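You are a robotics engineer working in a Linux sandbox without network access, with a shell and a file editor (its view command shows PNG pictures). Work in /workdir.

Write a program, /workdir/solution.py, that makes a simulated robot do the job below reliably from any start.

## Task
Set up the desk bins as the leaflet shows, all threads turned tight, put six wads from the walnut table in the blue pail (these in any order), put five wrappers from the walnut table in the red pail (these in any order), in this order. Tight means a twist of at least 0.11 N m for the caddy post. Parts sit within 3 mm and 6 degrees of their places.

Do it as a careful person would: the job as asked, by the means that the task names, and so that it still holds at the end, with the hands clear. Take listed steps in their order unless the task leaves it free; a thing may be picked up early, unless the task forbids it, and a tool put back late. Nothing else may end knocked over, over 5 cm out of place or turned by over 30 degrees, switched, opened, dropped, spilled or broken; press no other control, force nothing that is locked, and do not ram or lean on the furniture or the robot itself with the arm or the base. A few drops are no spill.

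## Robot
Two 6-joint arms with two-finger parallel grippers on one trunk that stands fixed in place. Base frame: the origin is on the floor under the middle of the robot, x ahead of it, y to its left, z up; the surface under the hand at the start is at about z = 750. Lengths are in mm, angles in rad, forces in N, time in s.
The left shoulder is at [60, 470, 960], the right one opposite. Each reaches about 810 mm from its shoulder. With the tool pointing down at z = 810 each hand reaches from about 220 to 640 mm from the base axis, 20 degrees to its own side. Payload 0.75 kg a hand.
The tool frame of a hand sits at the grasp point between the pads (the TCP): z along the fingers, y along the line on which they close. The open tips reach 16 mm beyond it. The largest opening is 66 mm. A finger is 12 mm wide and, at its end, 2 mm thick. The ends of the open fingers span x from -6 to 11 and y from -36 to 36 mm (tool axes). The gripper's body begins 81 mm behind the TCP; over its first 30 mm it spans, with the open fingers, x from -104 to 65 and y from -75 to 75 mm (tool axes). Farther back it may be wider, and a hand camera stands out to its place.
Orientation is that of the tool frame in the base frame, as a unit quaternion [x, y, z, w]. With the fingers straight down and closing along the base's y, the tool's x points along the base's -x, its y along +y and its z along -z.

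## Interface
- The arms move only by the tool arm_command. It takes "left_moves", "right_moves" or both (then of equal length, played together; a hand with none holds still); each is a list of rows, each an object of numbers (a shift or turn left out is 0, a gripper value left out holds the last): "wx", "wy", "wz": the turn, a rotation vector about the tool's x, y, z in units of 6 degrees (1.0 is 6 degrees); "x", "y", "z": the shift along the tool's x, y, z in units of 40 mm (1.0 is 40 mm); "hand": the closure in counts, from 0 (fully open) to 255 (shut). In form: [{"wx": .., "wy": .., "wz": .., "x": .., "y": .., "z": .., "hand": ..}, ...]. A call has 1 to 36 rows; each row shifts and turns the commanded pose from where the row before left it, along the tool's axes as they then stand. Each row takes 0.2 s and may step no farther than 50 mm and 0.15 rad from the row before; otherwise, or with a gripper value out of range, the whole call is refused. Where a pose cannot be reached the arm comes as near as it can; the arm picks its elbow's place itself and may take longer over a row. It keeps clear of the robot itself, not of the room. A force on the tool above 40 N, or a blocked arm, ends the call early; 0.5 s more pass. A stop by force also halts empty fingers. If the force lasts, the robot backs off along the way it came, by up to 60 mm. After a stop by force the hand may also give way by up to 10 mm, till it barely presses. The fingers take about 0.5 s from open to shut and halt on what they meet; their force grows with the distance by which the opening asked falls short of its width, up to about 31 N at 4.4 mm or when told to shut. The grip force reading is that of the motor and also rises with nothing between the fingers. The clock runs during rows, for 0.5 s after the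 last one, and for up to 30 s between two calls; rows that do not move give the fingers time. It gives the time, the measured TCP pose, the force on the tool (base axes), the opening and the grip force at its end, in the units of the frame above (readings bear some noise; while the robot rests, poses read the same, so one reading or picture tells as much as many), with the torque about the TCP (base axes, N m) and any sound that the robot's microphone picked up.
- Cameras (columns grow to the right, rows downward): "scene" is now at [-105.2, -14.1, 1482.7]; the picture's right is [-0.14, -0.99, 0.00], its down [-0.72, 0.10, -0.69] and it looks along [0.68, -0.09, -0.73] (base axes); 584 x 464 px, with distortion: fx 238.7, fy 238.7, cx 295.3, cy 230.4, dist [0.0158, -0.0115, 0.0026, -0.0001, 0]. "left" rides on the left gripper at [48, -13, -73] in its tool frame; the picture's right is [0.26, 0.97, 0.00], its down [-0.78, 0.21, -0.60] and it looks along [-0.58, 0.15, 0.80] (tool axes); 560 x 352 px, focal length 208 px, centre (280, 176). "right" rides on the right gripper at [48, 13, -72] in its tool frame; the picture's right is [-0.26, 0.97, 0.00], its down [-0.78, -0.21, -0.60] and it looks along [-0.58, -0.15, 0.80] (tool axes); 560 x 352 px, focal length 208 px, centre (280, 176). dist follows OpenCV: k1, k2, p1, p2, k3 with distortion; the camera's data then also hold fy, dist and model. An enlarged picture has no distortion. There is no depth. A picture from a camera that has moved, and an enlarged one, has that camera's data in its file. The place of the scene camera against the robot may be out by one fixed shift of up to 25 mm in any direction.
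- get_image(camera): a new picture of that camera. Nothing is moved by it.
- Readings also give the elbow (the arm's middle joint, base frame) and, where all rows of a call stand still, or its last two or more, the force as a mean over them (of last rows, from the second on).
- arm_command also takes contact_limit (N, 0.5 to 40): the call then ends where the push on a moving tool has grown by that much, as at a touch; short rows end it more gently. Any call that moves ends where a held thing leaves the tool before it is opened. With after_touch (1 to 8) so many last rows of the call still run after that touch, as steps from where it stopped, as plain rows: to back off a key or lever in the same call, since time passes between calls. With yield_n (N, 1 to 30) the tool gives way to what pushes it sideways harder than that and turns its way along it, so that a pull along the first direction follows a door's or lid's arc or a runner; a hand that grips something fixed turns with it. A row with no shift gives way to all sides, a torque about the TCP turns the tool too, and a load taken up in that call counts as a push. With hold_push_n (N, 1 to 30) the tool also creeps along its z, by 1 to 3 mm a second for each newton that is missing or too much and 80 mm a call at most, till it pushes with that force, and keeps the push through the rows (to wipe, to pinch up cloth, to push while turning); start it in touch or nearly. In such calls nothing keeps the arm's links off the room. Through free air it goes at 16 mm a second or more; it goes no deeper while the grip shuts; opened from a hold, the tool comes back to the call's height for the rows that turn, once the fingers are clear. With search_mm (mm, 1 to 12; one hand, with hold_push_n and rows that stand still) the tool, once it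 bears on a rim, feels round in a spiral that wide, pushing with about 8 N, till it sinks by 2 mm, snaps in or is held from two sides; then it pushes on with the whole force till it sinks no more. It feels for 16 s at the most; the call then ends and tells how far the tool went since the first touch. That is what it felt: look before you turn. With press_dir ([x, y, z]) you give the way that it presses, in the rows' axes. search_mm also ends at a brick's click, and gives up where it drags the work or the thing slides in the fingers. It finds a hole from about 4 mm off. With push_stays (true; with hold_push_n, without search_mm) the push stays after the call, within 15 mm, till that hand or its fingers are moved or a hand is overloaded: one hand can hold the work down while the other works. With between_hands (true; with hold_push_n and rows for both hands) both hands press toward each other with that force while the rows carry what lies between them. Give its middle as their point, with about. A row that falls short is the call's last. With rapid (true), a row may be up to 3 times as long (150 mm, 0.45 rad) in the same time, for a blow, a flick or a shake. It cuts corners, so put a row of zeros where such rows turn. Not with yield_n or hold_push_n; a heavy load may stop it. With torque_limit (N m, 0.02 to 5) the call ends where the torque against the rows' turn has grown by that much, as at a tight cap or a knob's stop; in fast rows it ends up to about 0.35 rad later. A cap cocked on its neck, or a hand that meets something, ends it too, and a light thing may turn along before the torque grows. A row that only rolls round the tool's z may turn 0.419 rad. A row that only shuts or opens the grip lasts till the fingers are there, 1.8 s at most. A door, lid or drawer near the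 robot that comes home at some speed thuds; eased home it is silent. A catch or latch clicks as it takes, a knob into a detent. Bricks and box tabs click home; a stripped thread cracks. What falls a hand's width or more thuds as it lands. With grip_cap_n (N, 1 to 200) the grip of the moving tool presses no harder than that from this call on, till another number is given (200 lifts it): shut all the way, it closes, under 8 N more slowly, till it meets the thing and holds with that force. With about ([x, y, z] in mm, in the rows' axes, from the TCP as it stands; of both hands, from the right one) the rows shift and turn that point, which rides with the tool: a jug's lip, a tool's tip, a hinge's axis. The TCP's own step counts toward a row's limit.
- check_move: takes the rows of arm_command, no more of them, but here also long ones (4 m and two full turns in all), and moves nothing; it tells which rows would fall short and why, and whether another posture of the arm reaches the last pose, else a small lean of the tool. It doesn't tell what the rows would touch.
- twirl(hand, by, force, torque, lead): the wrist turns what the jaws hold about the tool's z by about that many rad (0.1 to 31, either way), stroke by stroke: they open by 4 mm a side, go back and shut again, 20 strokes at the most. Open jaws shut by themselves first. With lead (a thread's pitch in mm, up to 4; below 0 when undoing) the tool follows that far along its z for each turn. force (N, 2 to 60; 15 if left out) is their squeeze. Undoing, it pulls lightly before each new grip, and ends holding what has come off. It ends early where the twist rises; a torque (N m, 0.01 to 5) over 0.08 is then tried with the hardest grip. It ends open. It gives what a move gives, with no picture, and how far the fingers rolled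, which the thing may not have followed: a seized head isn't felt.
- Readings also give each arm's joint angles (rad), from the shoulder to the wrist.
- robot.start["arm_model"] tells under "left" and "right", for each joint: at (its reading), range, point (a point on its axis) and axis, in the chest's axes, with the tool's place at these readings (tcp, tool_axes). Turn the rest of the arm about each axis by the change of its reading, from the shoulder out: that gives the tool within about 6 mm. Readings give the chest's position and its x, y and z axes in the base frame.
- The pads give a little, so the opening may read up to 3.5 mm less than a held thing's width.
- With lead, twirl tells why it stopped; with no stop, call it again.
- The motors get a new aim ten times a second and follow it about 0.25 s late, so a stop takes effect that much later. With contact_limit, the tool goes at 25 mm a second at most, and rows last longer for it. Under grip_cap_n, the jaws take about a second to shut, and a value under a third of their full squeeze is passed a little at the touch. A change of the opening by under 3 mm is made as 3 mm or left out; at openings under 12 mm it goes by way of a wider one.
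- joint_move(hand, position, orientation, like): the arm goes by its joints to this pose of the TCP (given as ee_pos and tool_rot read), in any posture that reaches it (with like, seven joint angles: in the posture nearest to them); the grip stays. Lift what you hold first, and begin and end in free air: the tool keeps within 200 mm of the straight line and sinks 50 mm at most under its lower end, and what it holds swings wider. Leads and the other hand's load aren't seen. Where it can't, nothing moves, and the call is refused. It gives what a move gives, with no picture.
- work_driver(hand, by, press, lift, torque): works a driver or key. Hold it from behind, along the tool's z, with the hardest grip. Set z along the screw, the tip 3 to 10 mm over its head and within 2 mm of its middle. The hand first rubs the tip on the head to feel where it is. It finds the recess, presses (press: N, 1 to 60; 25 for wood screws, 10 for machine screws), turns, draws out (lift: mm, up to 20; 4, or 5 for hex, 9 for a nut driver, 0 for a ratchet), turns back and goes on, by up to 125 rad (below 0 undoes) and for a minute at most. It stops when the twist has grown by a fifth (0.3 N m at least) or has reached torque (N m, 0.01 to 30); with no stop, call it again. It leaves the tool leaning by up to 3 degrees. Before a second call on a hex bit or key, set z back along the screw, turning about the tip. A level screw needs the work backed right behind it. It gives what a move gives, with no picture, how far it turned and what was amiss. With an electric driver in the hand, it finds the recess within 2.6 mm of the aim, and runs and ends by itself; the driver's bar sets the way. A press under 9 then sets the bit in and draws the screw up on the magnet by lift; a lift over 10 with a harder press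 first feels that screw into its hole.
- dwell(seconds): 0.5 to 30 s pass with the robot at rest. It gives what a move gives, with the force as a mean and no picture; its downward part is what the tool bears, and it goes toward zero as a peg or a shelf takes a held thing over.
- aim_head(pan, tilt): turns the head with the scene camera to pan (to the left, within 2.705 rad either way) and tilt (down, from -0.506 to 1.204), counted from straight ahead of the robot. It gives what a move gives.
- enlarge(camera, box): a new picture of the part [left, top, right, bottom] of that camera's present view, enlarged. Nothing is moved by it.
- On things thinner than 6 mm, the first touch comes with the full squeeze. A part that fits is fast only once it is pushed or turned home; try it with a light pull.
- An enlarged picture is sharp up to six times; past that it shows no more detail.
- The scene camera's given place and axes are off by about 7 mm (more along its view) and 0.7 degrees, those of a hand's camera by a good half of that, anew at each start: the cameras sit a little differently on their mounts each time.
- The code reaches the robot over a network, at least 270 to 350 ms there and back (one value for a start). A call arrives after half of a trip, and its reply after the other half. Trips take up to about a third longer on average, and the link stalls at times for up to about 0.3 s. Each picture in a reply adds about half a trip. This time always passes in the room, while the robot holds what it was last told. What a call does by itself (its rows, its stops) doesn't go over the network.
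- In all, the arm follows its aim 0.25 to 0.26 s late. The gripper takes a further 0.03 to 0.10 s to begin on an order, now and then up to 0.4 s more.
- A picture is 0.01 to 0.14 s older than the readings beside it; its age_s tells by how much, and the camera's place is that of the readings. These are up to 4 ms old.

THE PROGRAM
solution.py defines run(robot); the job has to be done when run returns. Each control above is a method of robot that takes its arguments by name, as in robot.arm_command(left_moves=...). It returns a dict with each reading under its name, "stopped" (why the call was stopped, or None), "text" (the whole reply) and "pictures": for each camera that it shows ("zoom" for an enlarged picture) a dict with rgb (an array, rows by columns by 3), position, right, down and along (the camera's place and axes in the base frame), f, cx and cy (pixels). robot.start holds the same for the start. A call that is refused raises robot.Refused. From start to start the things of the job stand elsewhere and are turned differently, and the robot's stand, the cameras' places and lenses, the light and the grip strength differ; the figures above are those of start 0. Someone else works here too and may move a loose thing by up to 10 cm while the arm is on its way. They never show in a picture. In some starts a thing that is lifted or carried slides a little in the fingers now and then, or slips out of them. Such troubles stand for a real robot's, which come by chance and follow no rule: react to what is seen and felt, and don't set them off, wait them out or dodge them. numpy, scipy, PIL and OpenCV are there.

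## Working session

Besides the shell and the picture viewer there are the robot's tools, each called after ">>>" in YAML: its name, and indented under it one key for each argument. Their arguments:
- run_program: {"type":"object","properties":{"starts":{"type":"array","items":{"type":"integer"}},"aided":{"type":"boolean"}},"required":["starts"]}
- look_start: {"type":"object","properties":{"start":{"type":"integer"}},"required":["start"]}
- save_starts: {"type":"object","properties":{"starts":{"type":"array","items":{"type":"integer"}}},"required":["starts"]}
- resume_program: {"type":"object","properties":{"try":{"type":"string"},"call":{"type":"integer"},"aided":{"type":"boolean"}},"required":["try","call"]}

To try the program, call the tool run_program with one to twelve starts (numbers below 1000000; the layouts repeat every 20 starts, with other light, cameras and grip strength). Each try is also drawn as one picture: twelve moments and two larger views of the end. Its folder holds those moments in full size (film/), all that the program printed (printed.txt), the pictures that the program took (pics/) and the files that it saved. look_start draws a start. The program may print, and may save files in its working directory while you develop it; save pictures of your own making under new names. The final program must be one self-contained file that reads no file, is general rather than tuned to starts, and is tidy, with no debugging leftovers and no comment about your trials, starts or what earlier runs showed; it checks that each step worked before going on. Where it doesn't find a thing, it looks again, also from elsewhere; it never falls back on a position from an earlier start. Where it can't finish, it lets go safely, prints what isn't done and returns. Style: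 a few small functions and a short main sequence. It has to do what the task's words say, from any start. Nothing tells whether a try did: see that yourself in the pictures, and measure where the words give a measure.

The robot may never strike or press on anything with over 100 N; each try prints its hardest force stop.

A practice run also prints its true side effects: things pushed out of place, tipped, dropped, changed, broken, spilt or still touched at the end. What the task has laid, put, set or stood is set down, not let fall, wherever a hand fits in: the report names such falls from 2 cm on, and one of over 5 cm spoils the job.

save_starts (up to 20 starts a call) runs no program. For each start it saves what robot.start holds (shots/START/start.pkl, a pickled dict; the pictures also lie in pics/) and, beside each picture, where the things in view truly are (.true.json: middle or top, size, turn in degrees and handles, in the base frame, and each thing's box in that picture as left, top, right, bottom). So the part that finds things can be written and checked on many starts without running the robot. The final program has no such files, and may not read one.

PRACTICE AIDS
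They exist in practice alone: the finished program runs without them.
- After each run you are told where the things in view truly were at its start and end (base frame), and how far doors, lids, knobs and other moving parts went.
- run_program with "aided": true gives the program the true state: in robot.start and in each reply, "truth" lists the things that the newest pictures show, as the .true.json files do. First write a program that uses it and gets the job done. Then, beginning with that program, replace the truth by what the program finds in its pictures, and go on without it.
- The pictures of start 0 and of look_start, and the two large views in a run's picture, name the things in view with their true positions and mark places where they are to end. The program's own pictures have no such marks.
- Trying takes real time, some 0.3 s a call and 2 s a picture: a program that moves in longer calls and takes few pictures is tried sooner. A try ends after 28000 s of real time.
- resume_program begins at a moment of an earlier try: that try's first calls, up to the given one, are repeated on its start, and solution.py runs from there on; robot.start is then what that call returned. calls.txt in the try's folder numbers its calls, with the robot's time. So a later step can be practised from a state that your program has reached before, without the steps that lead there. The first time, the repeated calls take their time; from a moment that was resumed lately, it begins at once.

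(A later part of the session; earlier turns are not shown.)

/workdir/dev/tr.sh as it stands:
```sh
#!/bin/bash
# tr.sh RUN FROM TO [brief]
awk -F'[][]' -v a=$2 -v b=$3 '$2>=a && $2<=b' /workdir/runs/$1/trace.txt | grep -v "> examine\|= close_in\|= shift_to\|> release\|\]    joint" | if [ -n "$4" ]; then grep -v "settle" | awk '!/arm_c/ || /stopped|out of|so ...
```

>>> run_program:
  starts: [108,109,112,113,114,115,116,118,120,121,123,124]
  aided: true

```text
start 108: the program ran to its end; ended at 1490 s after 824 calls; force stops 0; side effects: none; picture: runs/081_start108/film.png
truly, at the start (base frame, mm): bin caddy middle [543.0, 66.0, 765.0], turned -92.0 degrees; blue pail middle [627.0, 371.0, 810.0], turned -75.0 degrees; blue sign middle [508.0, -359.0, 779.0], turned -100.0 degrees; red pail middle [673.0, -171.0, 810.0], turned -88.0 degrees; red sign middle [473.0, -353.0, 779.0], turned -100.0 degrees; caddy post middle [542.0, -365.0, 834.0], turned 80.0 degrees; carrying knob middle [519.0, 257.0, 767.0], turned 97.0 degrees; yellow pail ring middle [689.0, 575.0, 758.0], turned -68.0 degrees; green pail ring middle [709.0, -332.0, 758.0], turned -171.0 degrees; wad middle [349.0, -28.0, 763.0], turned -51.0 degrees; wad middle [314.0, -171.0, 762.0], turned 49.0 degrees; wad middle [384.0, 81.0, 762.0], turned -55.0 degrees; wad middle [440.0, 399.0, 761.0], turned -155.0 degrees; wad middle [677.0, 165.0, 763.0], turned -98.0 degrees; wad middle [451.0, -193.0, 763.0], turned -12.0 degrees; wrapper middle [415.0, 255.0, 760.0], turned -86.0 degrees
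truly, at the end (base frame, mm): bin caddy middle [334.0, -10.0, 765.0], turned -92.0 degrees; blue pail middle [351.0, 69.0, 818.0], turned -92.0 degrees; blue sign middle [275.0, 71.0, 779.0], turned -91.0 degrees; red pail middle [347.0, -92.0, 818.0], turned -91.0 degrees; red sign middle [272.0, -88.0, 779.0], turned -92.0 degrees; caddy post middle [348.0, -10.0, 842.0], turned -172.0 degrees; carrying knob middle [348.0, -10.0, 923.0], turned 64.0 degrees; yellow pail ring middle [351.0, 69.0, 874.0], turned -132.0 degrees; green pail ring middle [347.0, -92.0, 874.0], turned -172.0 degrees; wad middle [348.0, 72.0, 774.0], turned -51.0 degrees; blue pail top [351.0, 69.0, 762.0], turned -92.0 degrees; wad middle [382.0, 60.0, 778.0], turned 87.0 degrees; wad middle [348.0, 40.0, 779.0], turned -28.0 degrees; wad middle [387.0, 69.0, 804.0], turned 78.0 degrees; wad middle [356.0, 79.0, 796.0], turned -155.0 degrees; wad middle [317.0, 76.0, 788.0], turned -114.0 degrees
[824] DONE

start 109: the program ran to its end; ended at 3185 s after 1801 calls; force stops 0; side effects: none; picture: runs/081_start109/film.png
truly, at the start (base frame, mm): bin caddy middle [536.0, -60.0, 765.0], turned -90.0 degrees; blue pail middle [635.0, 189.0, 810.0], turned -104.0 degrees; blue sign middle [433.0, -468.0, 779.0], turned -95.0 degrees; red pail middle [517.0, -298.0, 810.0], turned -180.0 degrees; red sign middle [398.0, -465.0, 779.0], turned -95.0 degrees; caddy post middle [468.0, -471.0, 834.0], turned 85.0 degrees; carrying knob middle [425.0, 330.0, 767.0], turned -28.0 degrees; yellow pail ring middle [674.0, 392.0, 758.0], turned 171.0 degrees; green pail ring middle [719.0, -498.0, 758.0], turned -17.0 degrees; wad middle [419.0, -94.0, 763.0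], turned -126.0 degrees; wad middle [299.0, 84.0, 761.0], turned 179.0 degrees; wad middle [252.0, -340.0, 763.0], turned 121.0 degrees; wad middle [481.0, -569.0, 762.0], turned -80.0 degrees; wad middle [316.0, -4.0, 762.0], turned -74.0 degrees; wad middle [412.0, 20.0, 763.0], turned -158.0 degrees; wrapper middle [384.0, -199.0, 760.0], turned 1.0 degrees
truly, at the end (base frame, mm): bin caddy middle [348.0, 14.0, 765.0], turned -91.0 degrees; blue pail middle [362.0, 94.0, 818.0], turned -146.0 degrees; blue sign middle [432.0, -468.0, 779.0], turned -95.0 degrees; red pail middle [359.0, -67.0, 818.0], turned -120.0 degrees; red sign middle [398.0, -464.0, 779.0], turned -95.0 degrees; caddy post middle [362.0, 13.0, 842.0], turned -26.0 degrees; carrying knob middle [362.0, 13.0, 923.0], turned -120.0 degrees; yellow pail ring middle [674.0, 392.0, 758.0], turned 171.0 degrees; green pail ring middle [719.0, -498.0, 758.0], turned -17.0 degrees; wad middle [331.0, 337.0, 761.0], turned 178.0 degrees; blue pail top [362.0, 94.0, 762.0], turned -146.0 degrees; wad middle [269.0, 291.0, 762.0], turned 154.0 degrees; wad middle [372.0, 399.0, 763.0], turned -67.0 degrees; wad middle [415.0, 249.0, 763.0], turned -82.0 degrees; wad middle [252.0, -340.0, 763.0], turned 121.0 degrees; wrapper middle [338.0, -335.0, 760.0], turned 3.0 degrees
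[301] trouble mount blue pail . : the blue pail is no longer where it was
[487] trouble owls_to_front 0.04 : the blue pail's owl does not come to the front
[605] trouble owls_to_front 0.04 : the blue pail's owl does not come to the front
[723] trouble owls_to_front 0.04 : the blue pail's owl does not come to the front
[842] trouble owls_to_front 0.04 : the blue pail's owl does not come to the front
[962] trouble owls_to_front 0.04 : the blue pail's owl does not come to the front
[1081] trouble owls_to_front 0.04 : the blue pail's owl does not come to the front
[1200] trouble owls_to_front 0.04 : the blue pail's owl does not come to the front
[1320] trouble owls_to_front 0.04 : the blue pail's owl does not come to the front
[1439] trouble owls_to_front 0.04 : the blue pail's owl does not come to the front
[1561] trouble owls_to_front 0.04 : the blue pail's owl does not come to the front
[1681] trouble owls_to_front 0.04 : the blue pail's owl does not come to the front
[1801] trouble owls_to_front 0.04 : the blue pail's owl does not come to the front
[1801] FAILED attempt Trouble(Trouble("the blue pail's owl does not come to the front"))

start 112: the program ran to its end; ended at 1542 s after 871 calls; force stops 0; side effects: none; picture: runs/081_start112/film.png
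truly, at the start (base frame, mm): bin caddy middle [548.0, 138.0, 765.0], turned -86.0 degrees; blue pail middle [610.0, 421.0, 810.0], turned -93.0 degrees; blue sign middle [444.0, -240.0, 779.0], turned -83.0 degrees; red pail middle [618.0, -115.0, 810.0], turned -78.0 degrees; red sign middle [409.0, -244.0, 779.0], turned -83.0 degrees; caddy post middle [479.0, -236.0, 834.0], turned 97.0 degrees; carrying knob middle [284.0, 470.0, 767.0], turned -160.0 degrees; yellow pail ring middle [764.0, 590.0, 758.0], turned 92.0 degrees; green pail ring middle [593.0, -308.0, 758.0], turned -9.0 degrees; wad middle [401.0, 279.0, 761.0], turned -126.0 degrees; wad middle [300.0, -237.0, 762.0], turned -152.0 degrees; wad middle [414.0, 0.0, 763.0], turned -40.0 degrees; wad middle [396.0, 196.0, 763.0], turned -177.0 degrees; wad middle [669.0, 131.0, 763.0], turned -102.0 degrees; wad middle [335.0, 253.0, 762.0], turned 96.0 degrees; wrapper middle [339.0, -165.0, 760.0], turned -6.0 degrees
truly, at the end (base frame, mm): bin caddy middle [348.0, 0.0, 765.0], turned -92.0 degrees; blue pail middle [366.0, 79.0, 818.0], turned -90.0 degrees; blue sign middle [290.0, 83.0, 779.0], turned -92.0 degrees; red pail middle [358.0, -81.0, 818.0], turned -91.0 degrees; red sign middle [284.0, -77.0, 779.0], turned -93.0 degrees; caddy post middle [362.0, 0.0, 842.0], turned -150.0 degrees; carrying knob middle [362.0, 0.0, 923.0], turned 18.0 degrees; yellow pail ring middle [366.0, 79.0, 874.0], turned -63.0 degrees; green pail ring middle [358.0, -81.0, 874.0], turned 48.0 degrees; wad middle [356.0, 109.0, 775.0], turned 27.0 degrees; blue pail top [366.0, 79.0, 762.0], turned -90.0 degrees; wad middle [374.0, 66.0, 775.0], turned -158.0 degrees; wad middle [336.0, 77.0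, 773.0], turned 114.0 degrees; wad middle [364.0, 84.0, 791.0], turned 39.0 degrees; wad middle [394.0, 98.0, 779.0], turned -70.0 degrees; wad middle [342.0, 98.0, 802.0], turned -168.0 degrees
[694] trouble bin_piece wad blue pail : the wad is no longer where it was
[821] trouble bin_piece wrapper red pail : the wrapper has slipped out of the fingers
[871] DONE

start 113: the program ran to its end; ended at 1415 s after 816 calls; force stops 0; side effects: none; picture: runs/081_start113/film.png
truly, at the start (base frame, mm): bin caddy middle [532.0, -54.0, 765.0], turned -92.0 degrees; blue pail middle [544.0, 191.0, 810.0], turned -90.0 degrees; blue sign middle [408.0, -463.0, 779.0], turned -107.0 degrees; red pail middle [613.0, -331.0, 810.0], turned -99.0 degrees; red sign middle [374.0, -453.0, 779.0], turned -107.0 degrees; caddy post middle [441.0, -473.0, 834.0], turned 73.0 degrees; carrying knob middle [434.0, 273.0, 767.0], turned -155.0 degrees; yellow pail ring middle [622.0, 403.0, 758.0], turned 112.0 degrees; green pail ring middle [682.0, -524.0, 758.0], turned 27.0 degrees; wad middle [319.0, 50.0, 762.0], turned -96.0 degrees; blue pail top [544.0, 191.0, 754.0], turned -90.0 degrees; wad middle [669.0, 135.0, 762.0], turned -44.0 degrees; wad middle [673.0, -120.0, 763.0], turned -150.0 degrees; wad middle [301.0, 278.0, 761.0], turned 54.0 degrees; wad middle [403.0, -160.0, 763.0], turned -16.0 degrees; wad middle [390.0, 16.0, 763.0], turned -7.0 degrees
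truly, at the end (base frame, mm): bin caddy middle [337.0, -1.0, 765.0], turned -92.0 degrees; blue pail middle [355.0, 78.0, 818.0], turned -92.0 degrees; blue sign middle [278.0, 80.0, 779.0], turned -92.0 degrees; red pail middle [347.0, -81.0, 818.0], turned -92.0 degrees; red sign middle [273.0, -79.0, 779.0], turned -92.0 degrees; caddy post middle [351.0, -2.0, 842.0], turned 152.0 degrees; carrying knob middle [351.0, -2.0, 923.0], turned -156.0 degrees; yellow pail ring middle [355.0, 78.0, 874.0], turned 53.0 degrees; green pail ring middle [347.0, -81.0, 874.0], turned 116.0 degrees; wad middle [346.0, 44.0, 781.0], turned 170.0 degrees; blue pail top [355.0, 78.0, 762.0], turned -92.0 degrees; wad middle [334.0, 99.0, 775.0], turned 38.0 degrees; wad middle [357.0, 70.0, 775.0], turned 170.0 degrees; wad middle [374.0, 100.0, 773.0], turned -18.0 degrees; wad middle [355.0, 93.0, 796.0], turned -96.0 degrees; wad middle [387.0, 71.0, 788.0], turned -165.0 degrees
[816] DONE

start 114: the program ran to its end; ended at 1987 s after 1176 calls; force stops 0; side effects: none; picture: runs/081_start114/film.png
truly, at the start (base frame, mm): bin caddy middle [573.0, 38.0, 765.0], turned -92.0 degrees; blue pail middle [645.0, 327.0, 810.0], turned 91.0 degrees; blue sign middle [438.0, -366.0, 779.0], turned -84.0 degrees; red pail middle [560.0, -215.0, 810.0], turned -4.0 degrees; red sign middle [403.0, -370.0, 779.0], turned -84.0 degrees; caddy post middle [473.0, -362.0, 834.0], turned 96.0 degrees; carrying knob middle [351.0, 572.0, 767.0], turned 28.0 degrees; yellow pail ring middle [600.0, 507.0, 758.0], turned 136.0 degrees; green pail ring middle [776.0, -394.0, 758.0], turned -101.0 degrees; wad middle [300.0, 153.0, 763.0], turned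 -23.0 degrees; wad middle [591.0, -398.0, 763.0], turned 127.0 degrees; wad middle [424.0, -92.0, 763.0], turned -6.0 degrees; wad middle [416.0, -221.0, 762.0], turned 161.0 degrees; wad middle [418.0, 202.0, 762.0], turned 58.0 degrees; wad middle [403.0, 474.0, 761.0], turned -167.0 degrees; wrapper middle [353.0, 360.0, 760.0], turned -68.0 degrees
truly, at the end (base frame, mm): bin caddy middle [340.0, -12.0, 765.0], turned -93.0 degrees; blue pail middle [357.0, 67.0, 818.0], turned -91.0 degrees; blue sign middle [284.0, 70.0, 779.0], turned -93.0 degrees; red pail middle [349.0, -95.0, 818.0], turned -92.0 degrees; red sign middle [274.0, -89.0, 779.0], turned -93.0 degrees; caddy post middle [354.0, -13.0, 842.0], turned -57.0 degrees; carrying knob middle [354.0, -13.0, 923.0], turned 145.0 degrees; yellow pail ring middle [357.0, 67.0, 874.0], turned 74.0 degrees; green pail ring middle [349.0, -95.0, 874.0], turned -13.0 degrees; wad middle [345.0, 35.0, 776.0], turned -21.0 degrees; blue pail top [357.0, 67.0, 762.0], turned -91.0 degrees; wad middle [363.0, 58.0, 794.0], turned 47.0 degrees; wad middle [389.0, 75.0, 777.0], turned -79.0 degrees; wad middle [352.0, 67.0, 773.0], turned 179.0 degrees; wad middle [352.0, 99.0, 782.0], turned -9.0 degrees; wrapper middle [375.0, -94.0, 781.0], turned -82.0 degrees
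[81] trouble fetch_caddy 1 : the wad has slipped out of the fingers
[468] trouble mount knob . : the knob does not go into its place
[1176] DONE

start 115: the program ran to its end; ended at 1564 s after 887 calls; force stops 0; side effects: none; picture: runs/081_start115/film.png
truly, at the start (base frame, mm): bin caddy middle [541.0, 157.0, 765.0], turned -91.0 degrees; blue pail middle [634.0, 401.0, 810.0], turned 177.0 degrees; blue sign middle [433.0, -292.0, 779.0], turned -95.0 degrees; red pail middle [647.0, -118.0, 810.0], turned -102.0 degrees; red sign middle [399.0, -288.0, 779.0], turned -95.0 degrees; caddy post middle [468.0, -295.0, 834.0], turned 85.0 degrees; carrying knob middle [421.0, 554.0, 767.0], turned -155.0 degrees; yellow pail ring middle [680.0, 618.0, 758.0], turned 145.0 degrees; green pail ring middle [614.0, -314.0, 758.0], turned -69.0 degrees; wad middle [349.0, 364.0, 763.0], turned 144.0 degrees; wad middle [485.0, 469.0, 761.0], turned 6.0 degrees; wad middle [405.0, 88.0, 763.0], turned -40.0 degrees; wad middle [280.0, -22.0, 762.0], turned 23.0 degrees; wad middle [423.0, 252.0, 763.0], turned 94.0 degrees; wad middle [672.0, 170.0, 762.0], turned -73.0 degrees; wrapper middle [512.0, -44.0, 760.0], turned 173.0 degrees
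truly, at the end (base frame, mm): bin caddy middle [349.0, 8.0, 765.0], turned -90.0 degrees; blue pail middle [363.0, 87.0, 818.0], turned -88.0 degrees; blue sign middle [288.0, 87.0, 779.0], turned -90.0 degrees; red pail middle [361.0, -72.0, 818.0], turned -89.0 degrees; red sign middle [288.0, -72.0, 779.0], turned -91.0 degrees; caddy post middle [363.0, 8.0, 842.0], turned -141.0 degrees; carrying knob middle [363.0, 8.0, 923.0], turned 175.0 degrees; yellow pail ring middle [363.0, 87.0, 874.0], turned 55.0 degrees; green pail ring middle [361.0, -72.0, 874.0], turned -7.0 degrees; wad middle [349.0, 117.0, 779.0], turned 15.0 degrees; blue pail top [363.0, 87.0, 762.0], turned -88.0 degrees; wad middle [395.0, 88.0, 776.0], turned -77.0 degrees; wad middle [362.0, 89.0, 775.0], turned 85.0 degrees; wad middle [340.0, 67.0, 779.0], turned 103.0 degrees; wad middle [369.0, 84.0, 797.0], turned 22.0 degrees; wad middle [328.0, 73.0, 808.0], turned -61.0 degrees
[887] DONE

start 116: the program ran to its end; ended at 1574 s after 910 calls; force stops 0; side effects: none; picture: runs/081_start116/film.png
truly, at the start (base frame, mm): bin caddy middle [578.0, -4.0, 765.0], turned -92.0 degrees; blue pail middle [613.0, 228.0, 810.0], turned -84.0 degrees; blue sign middle [339.0, -352.0, 779.0], turned -93.0 degrees; red pail middle [612.0, -289.0, 810.0], turned -5.0 degrees; red sign middle [304.0, -350.0, 779.0], turned -93.0 degrees; caddy post middle [374.0, -353.0, 834.0], turned 87.0 degrees; carrying knob middle [460.0, 440.0, 767.0], turned 117.0 degrees; yellow pail ring middle [780.0, 423.0, 758.0], turned -106.0 degrees; green pail ring middle [595.0, -478.0, 758.0], turned -75.0 degrees; wad middle [332.0, 330.0, 761.0], turned 63.0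 degrees; wad middle [346.0, -442.0, 763.0], turned 155.0 degrees; wad middle [396.0, 112.0, 763.0], turned -31.0 degrees; wad middle [337.0, -55.0, 762.0], turned -136.0 degrees; wad middle [318.0, 238.0, 762.0], turned -4.0 degrees; wad middle [330.0, 24.0, 763.0], turned -64.0 degrees; wrapper middle [360.0, -214.0, 759.0], turned 109.0 degrees
truly, at the end (base frame, mm): bin caddy middle [341.0, -4.0, 765.0], turned -90.0 degrees; blue pail middle [354.0, 75.0, 818.0], turned -89.0 degrees; blue sign middle [280.0, 76.0, 779.0], turned -90.0 degrees; red pail middle [353.0, -85.0, 818.0], turned -90.0 degrees; red sign middle [279.0, -84.0, 779.0], turned -90.0 degrees; caddy post middle [355.0, -4.0, 842.0], turned 63.0 degrees; carrying knob middle [355.0, -4.0, 923.0], turned -2.0 degrees; yellow pail ring middle [354.0, 75.0, 874.0], turned -134.0 degrees; green pail ring middle [353.0, -85.0, 874.0], turned 17.0 degrees; wad middle [386.0, 85.0, 777.0], turned 102.0 degrees; blue pail top [354.0, 75.0, 762.0], turned -89.0 degrees; wad middle [373.0, 49.0, 783.0], turned -154.0 degrees; wad middle [340.0, 46.0, 778.0], turned -51.0 degrees; wad middle [354.0, 78.0, 773.0], turned 94.0 degrees; wad middle [354.0, 88.0, 795.0], turned 19.0 degrees; wad middle [380.0, 77.0, 807.0], turned -107.0 degrees
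[171] trouble fetch_caddy 1 : the fingers missed the caddy
[761] trouble bin_strays wad blue pail : the wad is no longer where it was
[777] trouble bin_strays wad blue pail : the wad is no longer where it was
[793] trouble bin_strays wad blue pail : the wad is no longer where it was
[910] DONE

start 118: the program ran to its end; ended at 1567 s after 920 calls; force stops 0; side effects: none; picture: runs/081_start118/film.png
truly, at the start (base frame, mm): bin caddy middle [560.0, -64.0, 765.0], turned -92.0 degrees; blue pail middle [631.0, 233.0, 810.0], turned 83.0 degrees; blue sign middle [445.0, -480.0, 779.0], turned -77.0 degrees; red pail middle [595.0, -305.0, 810.0], turned -90.0 degrees; red sign middle [411.0, -488.0, 779.0], turned -77.0 degrees; caddy post middle [479.0, -472.0, 834.0], turned 103.0 degrees; carrying knob middle [519.0, 252.0, 767.0], turned -67.0 degrees; yellow pail ring middle [620.0, 456.0, 758.0], turned 49.0 degrees; green pail ring middle [597.0, -489.0, 758.0], turned -82.0 degrees; wad middle [426.0, 99.0, 763.0], turned -164.0 degrees; wad middle [433.0, -66.0, 763.0], turned 93.0 degrees; wad middle [362.0, 340.0, 762.0], turned 39.0 degrees; wad middle [283.0, -421.0, 762.0], turned -67.0 degrees; wad middle [298.0, 70.0, 761.0], turned 0.0 degrees; wad middle [481.0, -327.0, 763.0], turned 105.0 degrees; wrapper middle [512.0, 158.0, 760.0], turned 11.0 degrees
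truly, at the end (base frame, mm): bin caddy middle [346.0, 3.0, 765.0], turned -90.0 degrees; blue pail middle [360.0, 83.0, 818.0], turned -88.0 degrees; blue sign middle [285.0, 84.0, 779.0], turned -90.0 degrees; red pail middle [360.0, -79.0, 818.0], turned -89.0 degrees; red sign middle [285.0, -76.0, 779.0], turned -90.0 degrees; caddy post middle [360.0, 3.0, 842.0], turned -106.0 degrees; carrying knob middle [360.0, 3.0, 923.0], turned -96.0 degrees; yellow pail ring middle [360.0, 83.0, 874.0], turned -42.0 degrees; green pail ring middle [360.0, -79.0, 874.0], turned 9.0 degrees; wad middle [387.0, 75.0, 773.0], turned 54.0 degrees; blue pail top [360.0, 83.0, 762.0], turned -88.0 degrees; wad middle [380.0, 109.0, 779.0], turned -18.0 degrees; wad middle [353.0, 77.0, 775.0], turned 86.0 degrees; wad middle [363.0, 82.0, 796.0], turned 39.0 degrees; wad middle [358.0, 119.0, 805.0], turned 175.0 degrees; wrapper middle [370.0, -82.0, 771.0], turned -123.0 degrees
[920] DONE

start 120: the program ran to its end; ended at 1618 s after 916 calls; force stops 0; side effects: none; picture: runs/081_start120/film.png
truly, at the start (base frame, mm): bin caddy middle [580.0, -99.0, 765.0], turned -88.0 degrees; blue pail middle [664.0, 139.0, 810.0], turned 90.0 degrees; blue sign middle [516.0, -536.0, 779.0], turned -112.0 degrees; red pail middle [629.0, -343.0, 810.0], turned 171.0 degrees; red sign middle [484.0, -523.0, 779.0], turned -112.0 degrees; caddy post middle [549.0, -549.0, 834.0], turned 68.0 degrees; carrying knob middle [599.0, 267.0, 767.0], turned -85.0 degrees; yellow pail ring middle [749.0, 300.0, 758.0], turned -24.0 degrees; green pail ring middle [684.0, -509.0, 758.0], turned 98.0 degrees; wad middle [388.0, -365.0, 763.0], turned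 -69.0 degrees; wad middle [368.0, 16.0, 763.0], turned -30.0 degrees; wad middle [478.0, -347.0, 763.0], turned -31.0 degrees; wad middle [297.0, -339.0, 762.0], turned -31.0 degrees; wad middle [430.0, 150.0, 761.0], turned -76.0 degrees; wad middle [348.0, 145.0, 762.0], turned 12.0 degrees; wrapper middle [702.0, -218.0, 760.0], turned 90.0 degrees
truly, at the end (base frame, mm): bin caddy middle [346.0, 10.0, 765.0], turned -94.0 degrees; blue pail middle [366.0, 90.0, 818.0], turned -92.0 degrees; blue sign middle [291.0, 94.0, 779.0], turned -94.0 degrees; red pail middle [353.0, -71.0, 818.0], turned -91.0 degrees; red sign middle [279.0, -65.0, 779.0], turned -94.0 degrees; caddy post middle [360.0, 9.0, 842.0], turned -70.0 degrees; carrying knob middle [360.0, 9.0, 923.0], turned -149.0 degrees; yellow pail ring middle [366.0, 90.0, 874.0], turned -26.0 degrees; green pail ring middle [353.0, -71.0, 874.0], turned -174.0 degrees; wad middle [356.0, 117.0, 777.0], turned 38.0 degrees; blue pail top [366.0, 90.0, 762.0], turned -92.0 degrees; wad middle [336.0, 83.0, 781.0], turned 21.0 degrees; wad middle [369.0, 88.0, 773.0], turned -152.0 degrees; wad middle [392.0, 110.0, 782.0], turned -80.0 degrees; wad middle [361.0, 57.0, 777.0], turned 175.0 degrees; wad middle [368.0, 90.0, 799.0], turned 83.0 degrees
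[916] DONE

start 121: the program ran to its end; ended at 3949 s after 2236 calls; force stops 0; side effects: none; picture: runs/081_start121/film.png
truly, at the start (base frame, mm): bin caddy middle [630.0, -91.0, 765.0], turned -87.0 degrees; blue pail middle [647.0, 147.0, 810.0], turned 8.0 degrees; blue sign middle [504.0, -569.0, 779.0], turned -84.0 degrees; red pail middle [660.0, -368.0, 810.0], turned 101.0 degrees; red sign middle [470.0, -573.0, 779.0], turned -84.0 degrees; caddy post middle [539.0, -565.0, 834.0], turned 96.0 degrees; carrying knob middle [424.0, 258.0, 767.0], turned 85.0 degrees; yellow pail ring middle [739.0, 331.0, 758.0], turned -157.0 degrees; green pail ring middle [767.0, -543.0, 758.0], turned 145.0 degrees; wad middle [474.0, -65.0, 763.0], turned -36.0 degrees; wad middle [375.0, -2.0, 763.0], turned 25.0 degrees; wad middle [491.0, -144.0, 762.0], turned 149.0 degrees; wad middle [420.0, 357.0, 761.0], turned -63.0 degrees; wad middle [477.0, -444.0, 763.0], turned -166.0 degrees; wad middle [393.0, -548.0, 762.0], turned 8.0 degrees; wrapper middle [468.0, 175.0, 760.0], turned 178.0 degrees
truly, at the end (base frame, mm): bin caddy middle [339.0, 3.0, 765.0], turned -93.0 degrees; blue pail middle [357.0, 81.0, 818.0], turned -91.0 degrees; blue sign middle [283.0, 86.0, 779.0], turned -94.0 degrees; red pail middle [348.0, -80.0, 818.0], turned -98.0 degrees; red sign middle [273.0, -73.0, 779.0], turned -94.0 degrees; caddy post middle [353.0, 2.0, 842.0], turned -167.0 degrees; carrying knob middle [353.0, 2.0, 923.0], turned 52.0 degrees; yellow pail ring middle [357.0, 81.0, 874.0], turned -159.0 degrees; green pail ring middle [348.0, -80.0, 874.0], turned -61.0 degrees; wad middle [361.0, 111.0, 779.0],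 turned -24.0 degrees; blue pail top [357.0, 81.0, 762.0], turned -91.0 degrees; wad middle [387.0, 65.0, 783.0], turned 64.0 degrees; wad middle [335.0, 65.0, 779.0], turned 118.0 degrees; wad middle [359.0, 78.0, 800.0], turned -82.0 degrees; wad middle [376.0, 114.0, 808.0], turned 143.0 degrees; wrapper middle [339.0, -71.0, 772.0], turned 50.0 degrees
[142] trouble fetch_caddy 1 : the wrapper has slipped out of the fingers
[578] trouble owls_to_front 0.04 : the blue pail's owl does not come to the front
[695] trouble owls_to_front 0.04 : the blue pail's owl does not come to the front
[815] trouble owls_to_front 0.04 : the blue pail's owl does not come to the front
[934] trouble owls_to_front 0.04 : the blue pail's owl does not come to the front
[1052] trouble owls_to_front 0.04 : the blue pail's owl does not come to the front
[1169] trouble owls_to_front 0.04 : the blue pail's owl does not come to the front
[1289] trouble owls_to_front 0.04 : the blue pail's owl does not come to the front
[1408] trouble owls_to_front 0.04 : the blue pail's owl does not come to the front
[1527] trouble owls_to_front 0.04 : the blue pail's owl does not come to the front
[1647] trouble owls_to_front 0.04 : the blue pail's owl does not come to the front
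[1736] trouble mount green ring . : the green ring is no longer where it was
[1795] trouble mount green ring . : the green ring does not go into its place
[2109] trouble bin_strays wad blue pail : the wad is no longer where it was
[2121] trouble bin_strays wad blue pail : the wad is no longer where it was
[2236] DONE

start 123: the program ran to its end; ended at 1719 s after 981 calls; force stops 0; side effects: none; picture: runs/081_start123/film.png
truly, at the start (base frame, mm): bin caddy middle [616.0, 103.0, 765.0], turned -85.0 degrees; blue pail middle [640.0, 370.0, 810.0], turned -84.0 degrees; blue sign middle [485.0, -315.0, 779.0], turned -90.0 degrees; red pail middle [687.0, -163.0, 810.0], turned -101.0 degrees; red sign middle [450.0, -315.0, 779.0], turned -90.0 degrees; caddy post middle [520.0, -315.0, 834.0], turned 90.0 degrees; carrying knob middle [576.0, 491.0, 767.0], turned -90.0 degrees; yellow pail ring middle [767.0, 570.0, 758.0], turned -134.0 degrees; green pail ring middle [687.0, -332.0, 758.0], turned -107.0 degrees; wad middle [535.0, 302.0, 763.0], turned -100.0 degrees; wad middle [294.0, 55.0, 763.0], turned 72.0 degrees; wad middle [569.0, -139.0, 763.0], turned -7.0 degrees; wad middle [387.0, 314.0, 762.0], turned 172.0 degrees; wad middle [435.0, 398.0, 761.0], turned -159.0 degrees; wad middle [274.0, -313.0, 762.0], turned -61.0 degrees; wrapper middle [448.0, 513.0, 760.0], turned -126.0 degrees
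truly, at the end (base frame, mm): bin caddy middle [343.0, -6.0, 765.0], turned -90.0 degrees; blue pail middle [358.0, 75.0, 818.0], turned -90.0 degrees; blue sign middle [282.0, 74.0, 779.0], turned -89.0 degrees; red pail middle [357.0, -85.0, 818.0], turned -91.0 degrees; red sign middle [281.0, -86.0, 779.0], turned -90.0 degrees; caddy post middle [357.0, -6.0, 842.0], turned 160.0 degrees; carrying knob middle [357.0, -6.0, 923.0], turned -180.0 degrees; yellow pail ring middle [358.0, 75.0, 874.0], turned 131.0 degrees; green pail ring middle [357.0, -85.0, 874.0], turned -108.0 degrees; wad middle [385.0, 87.0, 775.0], turned -83.0 degrees; blue pail top [358.0, 75.0, 762.0], turned -90.0 degrees; wad middle [339.0, 67.0, 800.0], turned 100.0 degrees; wad middle [326.0, 71.0, 777.0], turned 80.0 degrees; wad middle [355.0, 71.0, 777.0], turned -111.0 degrees; wad middle [342.0, 103.0, 781.0], turned -87.0 degrees; wad middle [370.0, 87.0, 800.0], turned 78.0 degrees
[148] trouble fetch_caddy 1 : the wrapper has slipped out of the fingers
[879] trouble bin_piece wrapper red pail : the fingers missed the wrapper
[981] DONE

start 124: the program ran to its end; ended at 1599 s after 902 calls; force stops 0; side effects: none; picture: runs/081_start124/film.png
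truly, at the start (base frame, mm): bin caddy middle [576.0, -62.0, 765.0], turned 78.0 degrees; blue pail middle [616.0, 179.0, 810.0], turned -95.0 degrees; blue sign middle [469.0, -429.0, 779.0], turned -90.0 degrees; red pail middle [603.0, -310.0, 810.0], turned -94.0 degrees; red sign middle [434.0, -429.0, 779.0], turned -90.0 degrees; caddy post middle [504.0, -429.0, 834.0], turned 90.0 degrees; carrying knob middle [520.0, 459.0, 767.0], turned 32.0 degrees; yellow pail ring middle [763.0, 373.0, 758.0], turned -18.0 degrees; green pail ring middle [718.0, -512.0, 758.0], turned 29.0 degrees; wad middle [495.0, 191.0, 762.0], turned -63.0 degrees; wad middle [411.0, -18.0, 761.0], turned 5.0 degrees; wad middle [346.0, -344.0, 762.0], turned -51.0 degrees; wad middle [265.0, -23.0, 763.0], turned -37.0 degrees; wad middle [388.0, 165.0, 763.0], turned -158.0 degrees; wad middle [466.0, -323.0, 763.0], turned 141.0 degrees; wrapper middle [393.0, -113.0, 760.0], turned 159.0 degrees
truly, at the end (base frame, mm): bin caddy middle [342.0, -4.0, 765.0], turned -93.0 degrees; blue pail middle [361.0, 77.0, 818.0], turned -95.0 degrees; blue sign middle [285.0, 79.0, 779.0], turned -93.0 degrees; red pail middle [351.0, -86.0, 818.0], turned -91.0 degrees; red sign middle [278.0, -80.0, 779.0], turned -93.0 degrees; caddy post middle [356.0, -4.0, 842.0], turned -167.0 degrees; carrying knob middle [356.0, -4.0, 923.0], turned -30.0 degrees; yellow pail ring middle [361.0, 77.0, 874.0], turned -81.0 degrees; green pail ring middle [351.0, -86.0, 874.0], turned 116.0 degrees; wad middle [362.0, 76.0, 775.0], turned -1.0 degrees; blue pail top [361.0, 77.0, 762.0], turned -95.0 degrees; wad middle [335.0, 100.0, 782.0], turned -51.0 degrees; wad middle [332.0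, 62.0, 778.0], turned -64.0 degrees; wad middle [373.0, 44.0, 780.0], turned -171.0 degrees; wad middle [379.0, 101.0, 781.0], turned 115.0 degrees; wad middle [351.0, 80.0, 802.0], turned 85.0 degrees
[902] DONE
```

```bash
cd /workdir; sed -n '/^def owl\|^def read_owl\|^def find_owl/,$p' src/80_steps.py | head -5; grep -n "^def " src/80_steps.py | tr '\n' ' '; sed -n '/^def stand_pail/,/^def lay_ring/p' src/80_steps.py
```

```text
def owls_to_front(bench, slack):
    for pail in (BLUE_PAIL, RED_PAIL):
        face_front(bench, pail, slack)


9:def seat(bench, part): 13:def any_way_round(place): 17:def height_above(arm, place): 23:def see_past_load(bench, arm, part): 35:def check_caddy(bench, arm): 42:def clear_of_knob(bench, place): 46:def lift_off(bench, arm, place, above): 51:def measure_up(bench, arm, place, above): 63:def push_down(arm, place, above, force): 69:def is_down(bench, arm, place, height): 76:def put_in(bench, arm, place, mouth): 93:def hook_in(bench, arm, place, mouth, offsets=(-3.3, 2.5)): 107:def snap_home(arm, tool): 116:def let_go(bench, arm): 121:def mount(bench, part, put): 133:def stand_in(bench, arm, places, mouth, enter=put_in): 143:def shift_grip(arm): 153:def tighten(arm, friction): 165:def screw_tight(arm): 182:def arm_to_mount(bench, part): 188:def screw_post(bench): 203:def snap_knob(bench, knob): 214:def sight_owl(bench, pail): 225:def stand_pail(bench, pail): 233:def face_front(bench, pail, slack): 248:def owls_to_front(bench, slack): 253:def lay_ring(bench, ring): 260:def press_ring(bench, ring): 280:def slot_sign(bench, sign): def stand_pail(bench, pail):
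    arm, grips, places = arm_to_mount(bench, pail), GRIPS['pail'], any_way_round(seat(bench, pail))
    if pail in bench.poses and sight_owl(bench, pail) and choose(bench, pail, grips, [arm], places[:1]):
        places = places[:1]
    pick_for(bench, pail, grips, arm, places)
    stand_in(bench, arm, places, WELL_TOP - PLATE)


def face_front(bench, pail, slack):
    """Turns the pail in its well till its owl looks to the front."""
    for _ in range(8):
        park(bench)
        seen = sight_owl(bench, pail)
        turn = wrap(yaw_of(seat(bench, pail)) - yaw_of(bench.poses[pail])) if seen else 90 * DEG
        if abs(turn) < slack:
            return
        slack = 2.5 * DEG
        for share in (1, 0.5):
            if lead_to(bench, pail, PAIL_IN_WELL, bench.poses[pail] @ spin(Z, share * turn)):
                break
    raise Trouble(f"the {pail.name}'s owl does not come to the front")


def owls_to_front(bench, slack):
    for pail in (BLUE_PAIL, RED_PAIL):
        face_front(bench, pail, slack)


def lay_ring(bench, ring):
```

```bash
cd /workdir && W=175 dev/tr.sh 081_start109 366 402 | head -70
```

```text
[366] fit red pail <[358.4 -71.9 758.4] y148.1 t0.3> d [-0.4 0.6 0.5 -0.1 0.1 -0. ] share 0.86 TRUE [360, -68, 819] y-121 t1
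[366] is_down red pail True 0.7<9.0 [-0.6 -0.8 0.4 -0.3 0.1 -0.2] w 2.9
[366] weigh [-0.06, 0.04] -> [-0.83, 0.16]
[367] arm_c r n=1 p=[ 319.8 -105.2 873.5] F=[ 2.5 1.7 -2.2] w=2.9 T=-0.01 t=659.8
[368] arm_c r n=1 p=[ 319.1 -106. 873.8] F=[-0.1 0.7 -1.9] w=29.9 T=-0.03 t=661.0
[369] arm_c r n=4 p=[ 316.2 -108.5 923. ] F=[ 0.5 0.6 -2.8] w=29.9 T=0.01 t=662.7
[370] arm_c r n=12 p=[ 282.1 -516.9 1084.1] F=[ 2.8 -0.8 2.4] w=29.9 T=0.05 t=666.0
[375] fit caddy <[347.4 9.5 750. ] y-91.7 t0.0> d [ 0.1 0.2 0. 0. -0. -0.1] share 0.69 TRUE [349, 13, 765] y-91 t0
[376] fit red sign <[ 393.4 -468.5 758. ] y-95.2 t0.0> d [-0.6 0.2 -0. 0. -0. 0.2] share 1.00 TRUE [398, -464, 779] y-95 t0
[377] fit red pail <[359. -72.1 758. ] y-91.7 t0.0> d [ 0. -1.1 0. 0. 0. 0. ] share 0.97 TRUE [360, -68, 818] y-121 t0
[377] checkpoint put the red pail in 377
[377] STEP turn the owls to the front
[377] > sight_owl blue pail
[378] fit blue pail <[364.1 89.6 758. ] y-91.7 t0.0> d [ 0.3 0.6 0. 0. 0. -0. ] share 0.70 TRUE [366, 93, 818] y-89 t0
[378] = sight_owl blue pail -> False 0.0s
[378] > lead_to blue pail . <[364.1 89.6 758. ] y-180.0 t0.0>
[378] > close_in left blue pail . <[ 47.5 30.1 113. ] y-60.0 t4.4>
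[379] arm_c l n=1 p=[ 279.1 520. 1076.7] F=[-0.6 -1.1 -1.1] w=65.8 T=0.01 t=673.4
[380] arm_c l n=19 p=[333.2 145. 935.8] F=[-2.4 3.1 0. ] w=65.8 T=0.03 t=678.0
[381] fit blue pail <[364.4 89.8 758. ] y90.0 t0.0> d [ 0.3 0.1 0. -0. -0. -0. ] share 0.88 TRUE [366, 93, 818] y-89 t0
[381] = examine left blue pail -> True 0.0s
[382] arm_c l n=1 p=[334. 144.4 935.9] F=[-2.1 3. -0.6] w=29.9 T=0.0 t=679.9
[383] arm_c l n=3 p=[336.1 141.3 896.7] F=[ 0.4 -0.2 1.5] w=29.9 T=0.06 t=681.4
[383] settle [ 0.2 -0. 0.1 0.1 0.1 -0.1] -> [ 0.2 -0. 0.1 0.1 0.1 -0.1] 0
[383] trim [0.0, 0.0] obs [0.44, 0.48]
[384] arm_c l n=4 {'contact_limit': 10} p=[336.7 139.6 868.4] F=[ 0.4 -0.2 1.1] w=29.9 T=0.04 t=683.5
[385] arm_c l n=1 {'grip_cap_n': 200} p=[336.3 139.3 867.1] F=[ 1.7 -1.9 3.6] w=1.8 T=-0.07 t=684.7
[386] arm_c l n=13 p=[319.3 61.6 867.6] F=[-1.3 4.5 -0.2] w=1.8 T=-0.06 t=688.2
[386] weigh [0.0, 0.0] -> [0.84, -0.24]
[387] arm_c l n=1 p=[319.7 60.5 867.4] F=[ 1. -0.8 4.7] w=1.8 T=0.05 t=689.2
[388] arm_c l n=1 p=[319.6 60.3 867.4] F=[-0.5 1.4 -0.7] w=29.9 T=-0.03 t=690.9
[389] arm_c l n=4 p=[315.4 58.3 903.7] F=[ 0.6 -1. -2.8] w=29.9 T=-0.01 t=692.7
[389] = lead_to blue pail . <[364.1 89.6 758. ] y-180.0 t0.0> -> True 0.2s
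[390] arm_c l n=15 p=[ 285.2 520.1 1079.3] F=[3.4 0.1 1.3] w=29.9 T=0.0 t=696.5
[391] > sight_owl blue pail
[392] fit blue pail <[362.7 90. 758. ] y180.0 t0.0> d [-1.3 0.3 0. 0. 0. -0. ] share 0.76 TRUE [364, 94, 818] y4 t0
[392] = sight_owl blue pail -> False 0.0s
[392] > lead_to blue pail . <[362.7 90. 758. ] y180.0 t0.0>
[392] > close_in left blue pail . <[ 38.1 41.4 113. ] y-45.0 t4.4>
[393] arm_c l n=1 p=[ 280.8 520. 1076.5] F=[2.4 0.3 2.5] w=65.8 T=0.01 t=699.5
[394] arm_c l n=18 p=[318.1 136.1 936.6] F=[-2.4 2.5 1.4] w=65.8 T=0.01 t=704.0
[395] fit blue pail <[363.3 90.4 758. ] y90.0 t0.0> d [ 0.6 0.4 0. -0. -0. 0. ] share 0.83 TRUE [364, 94, 818] y4 t0
[395] = examine left blue pail -> True 0.0s
[396] arm_c l n=1 p=[318.5 135.4 936.4] F=[-2.8 3.1 -0.2] w=29.9 T=0.01 t=705.9
[397] arm_c l n=4 p=[322.8 133.2 897.2] F=[-0.9 -0.6 1.5] w=29.9 T=0.0 t=707.5
[397] settle [-0.4 1.2 0.6 -0. 0.2 0.2] -> [-0.4 1.2 0.6 -0. 0.2 0.2] 0
[397] trim [0.0, 0.0] obs [0.73, 0.18]
[398] arm_c l n=4 {'contact_limit': 10} p=[325.1 130.2 869.1] F=[0.6 0.4 1.6] w=29.9 T=0.04 t=709.4
[399] arm_c l n=1 {'grip_cap_n': 200} p=[325.1 130.3 868.7] F=[-1.2 0. 4.9] w=2.6 T=0.0 t=710.8
[400] arm_c l n=13 p=[328.2 52.1 868.6] F=[-3.2 4.6 1.5] w=2.6 T=-0.04 t=714.2
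[400] weigh [0.0, 0.0] -> [0.62, -0.16]
[401] arm_c l n=1 p=[328.3 52. 868.5] F=[0.1 0.6 3.7] w=2.6 T=-0.03 t=715.3
[402] arm_c l n=1 p=[328.5 51.6 868.1] F=[ 0.9 -1.5 1.6] w=29.6 T=0.03 t=716.6
```

```bash
cd /workdir && sed -n '/^def sight_owl/,/^def stand_pail/p' src/80_steps.py; grep -n "^OWL" -A3 src/20_shapes.py | cut -c1-220; grep "= sight_owl" runs/081_start121/trace.txt | sed -n '1,8p;82,90p' | tr '\n' ' ' | sed 's/= sight_owl//g; s/0.0s//g'; grep "fit blue pail.*y-8\|fit blue pail.*y-9" runs/081_start121/trace.txt | sed -n 4,9p | cut -c1-140; W=390 dev/pic.py 081_start109:378,392,406,420 081_start121:470,484,498,512 4
```

```text
def sight_owl(bench, pail):
    """Measures a pail's pose with its yaw; an owl that does not show is taken to be on the far side."""
    view = bench.look(apply(bench.poses[pail], pail.corners))
    pose, share = fit([(view, bench.shape(pail))], bench.poses[pail], ON_TABLE)
    if share < 0.5:
        raise Trouble(f'the {pail.name} is no longer where it was')
    owl = find_owl(view, pose)
    bench.poses[pail] = pose @ spin(Z, np.pi / 2 - yaw_of(pose)) if owl is None else owl
    return owl is not None


def stand_pail(bench, pail):
115:OWL = ((-5, 52, 13, 11, 1), (-13.3, 74.5, 9, 9.5, 1), (0.8, 74.5, 9, 9.5, 1),  # belly and eyes: degrees from the pail's front,
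116-       (-13, 75, 4, 4.5, 0.4), (0.2, 75, 4, 4.5, 0.4))  # height, half width, half height, paleness
117-SEATS = {POST: slide(0, WELL_Y, 16), KNOB: slide(0, WELL_Y, 156),
118-         BLUE_PAIL: slide(-WELL_X, WELL_Y, PLATE), RED_PAIL: slide(WELL_X, WELL_Y, PLATE),
[397]  blue pail -> False  [434]  red pail -> False  [469]  blue pail -> False  [483]  blue pail -> False  [497]  blue pail -> False  [511]  blue pail -> False  [525]  blue pail -> False  [539]  blue pail -> False  [1635]  blue pail -> True  [1655]  blue pail -> True  [1656]  red pail -> False  [1670]  red pail -> True  [1684]  red pail -> True  [1882]  blue pail -> True  [1883]  red pail -> True  [1983]  blue pail -> True  [1984]  red pail -> True  [703]   fit blue pail <[362.   85.6 758. ] y-93.3 t0.0> d [ 0.1  1.5  0.   0.   0.  -0. ] share 0.70 TRUE [358, 81, 818] y-51 t0
[825]   fit blue pail <[362.4  85.8 758. ] y-93.2 t0.0> d [0.6 1.6 0.  0.  0.  0. ] share 0.68 TRUE [358, 82, 818] y-42 t0
[942]   fit blue pail <[361.7  85.9 758. ] y-93.2 t0.0> d [0.1 1.4 0.  0.  0.  0. ] share 0.70 TRUE [358, 82, 818] y-43 t0
[1060]   fit blue pail <[362.7  85.6 758. ] y-93.2 t0.0> d [ 1.1  1.1  0.   0.   0.  -0. ] share 0.68 TRUE [359, 82, 818] y-44 t0
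[1177]   fit blue pail <[360.6  86.  758. ] y-93.1 t0.0> d [-0.8  1.3  0.   0.   0.  -0. ] share 0.67 TRUE [357, 82, 818] y-49 t0
[1297]   fit blue pail <[362.   86.7 758. ] y-93.1 t0.0> d [ 0.6  1.8  0.   0.   0.  -0. ] share 0.71 TRUE [358, 83, 818] y-39 t0Traceback (most recent call last):
  File "/workdir/dev/pic.py", line 15, in <module>
    L=[(255*(cv2.imread(P[calls.index(int(c))])/255.)**.75).astype(np.uint8)]
                          ~~~~~~~~~~~^^^^^^^^
ValueError: 470 is not in list
```

```bash
cd /workdir && W=390 dev/pic.py 081_start109:378,392,406,420 081_start121:469,483,497,511 4
```

```text
(no output)
```

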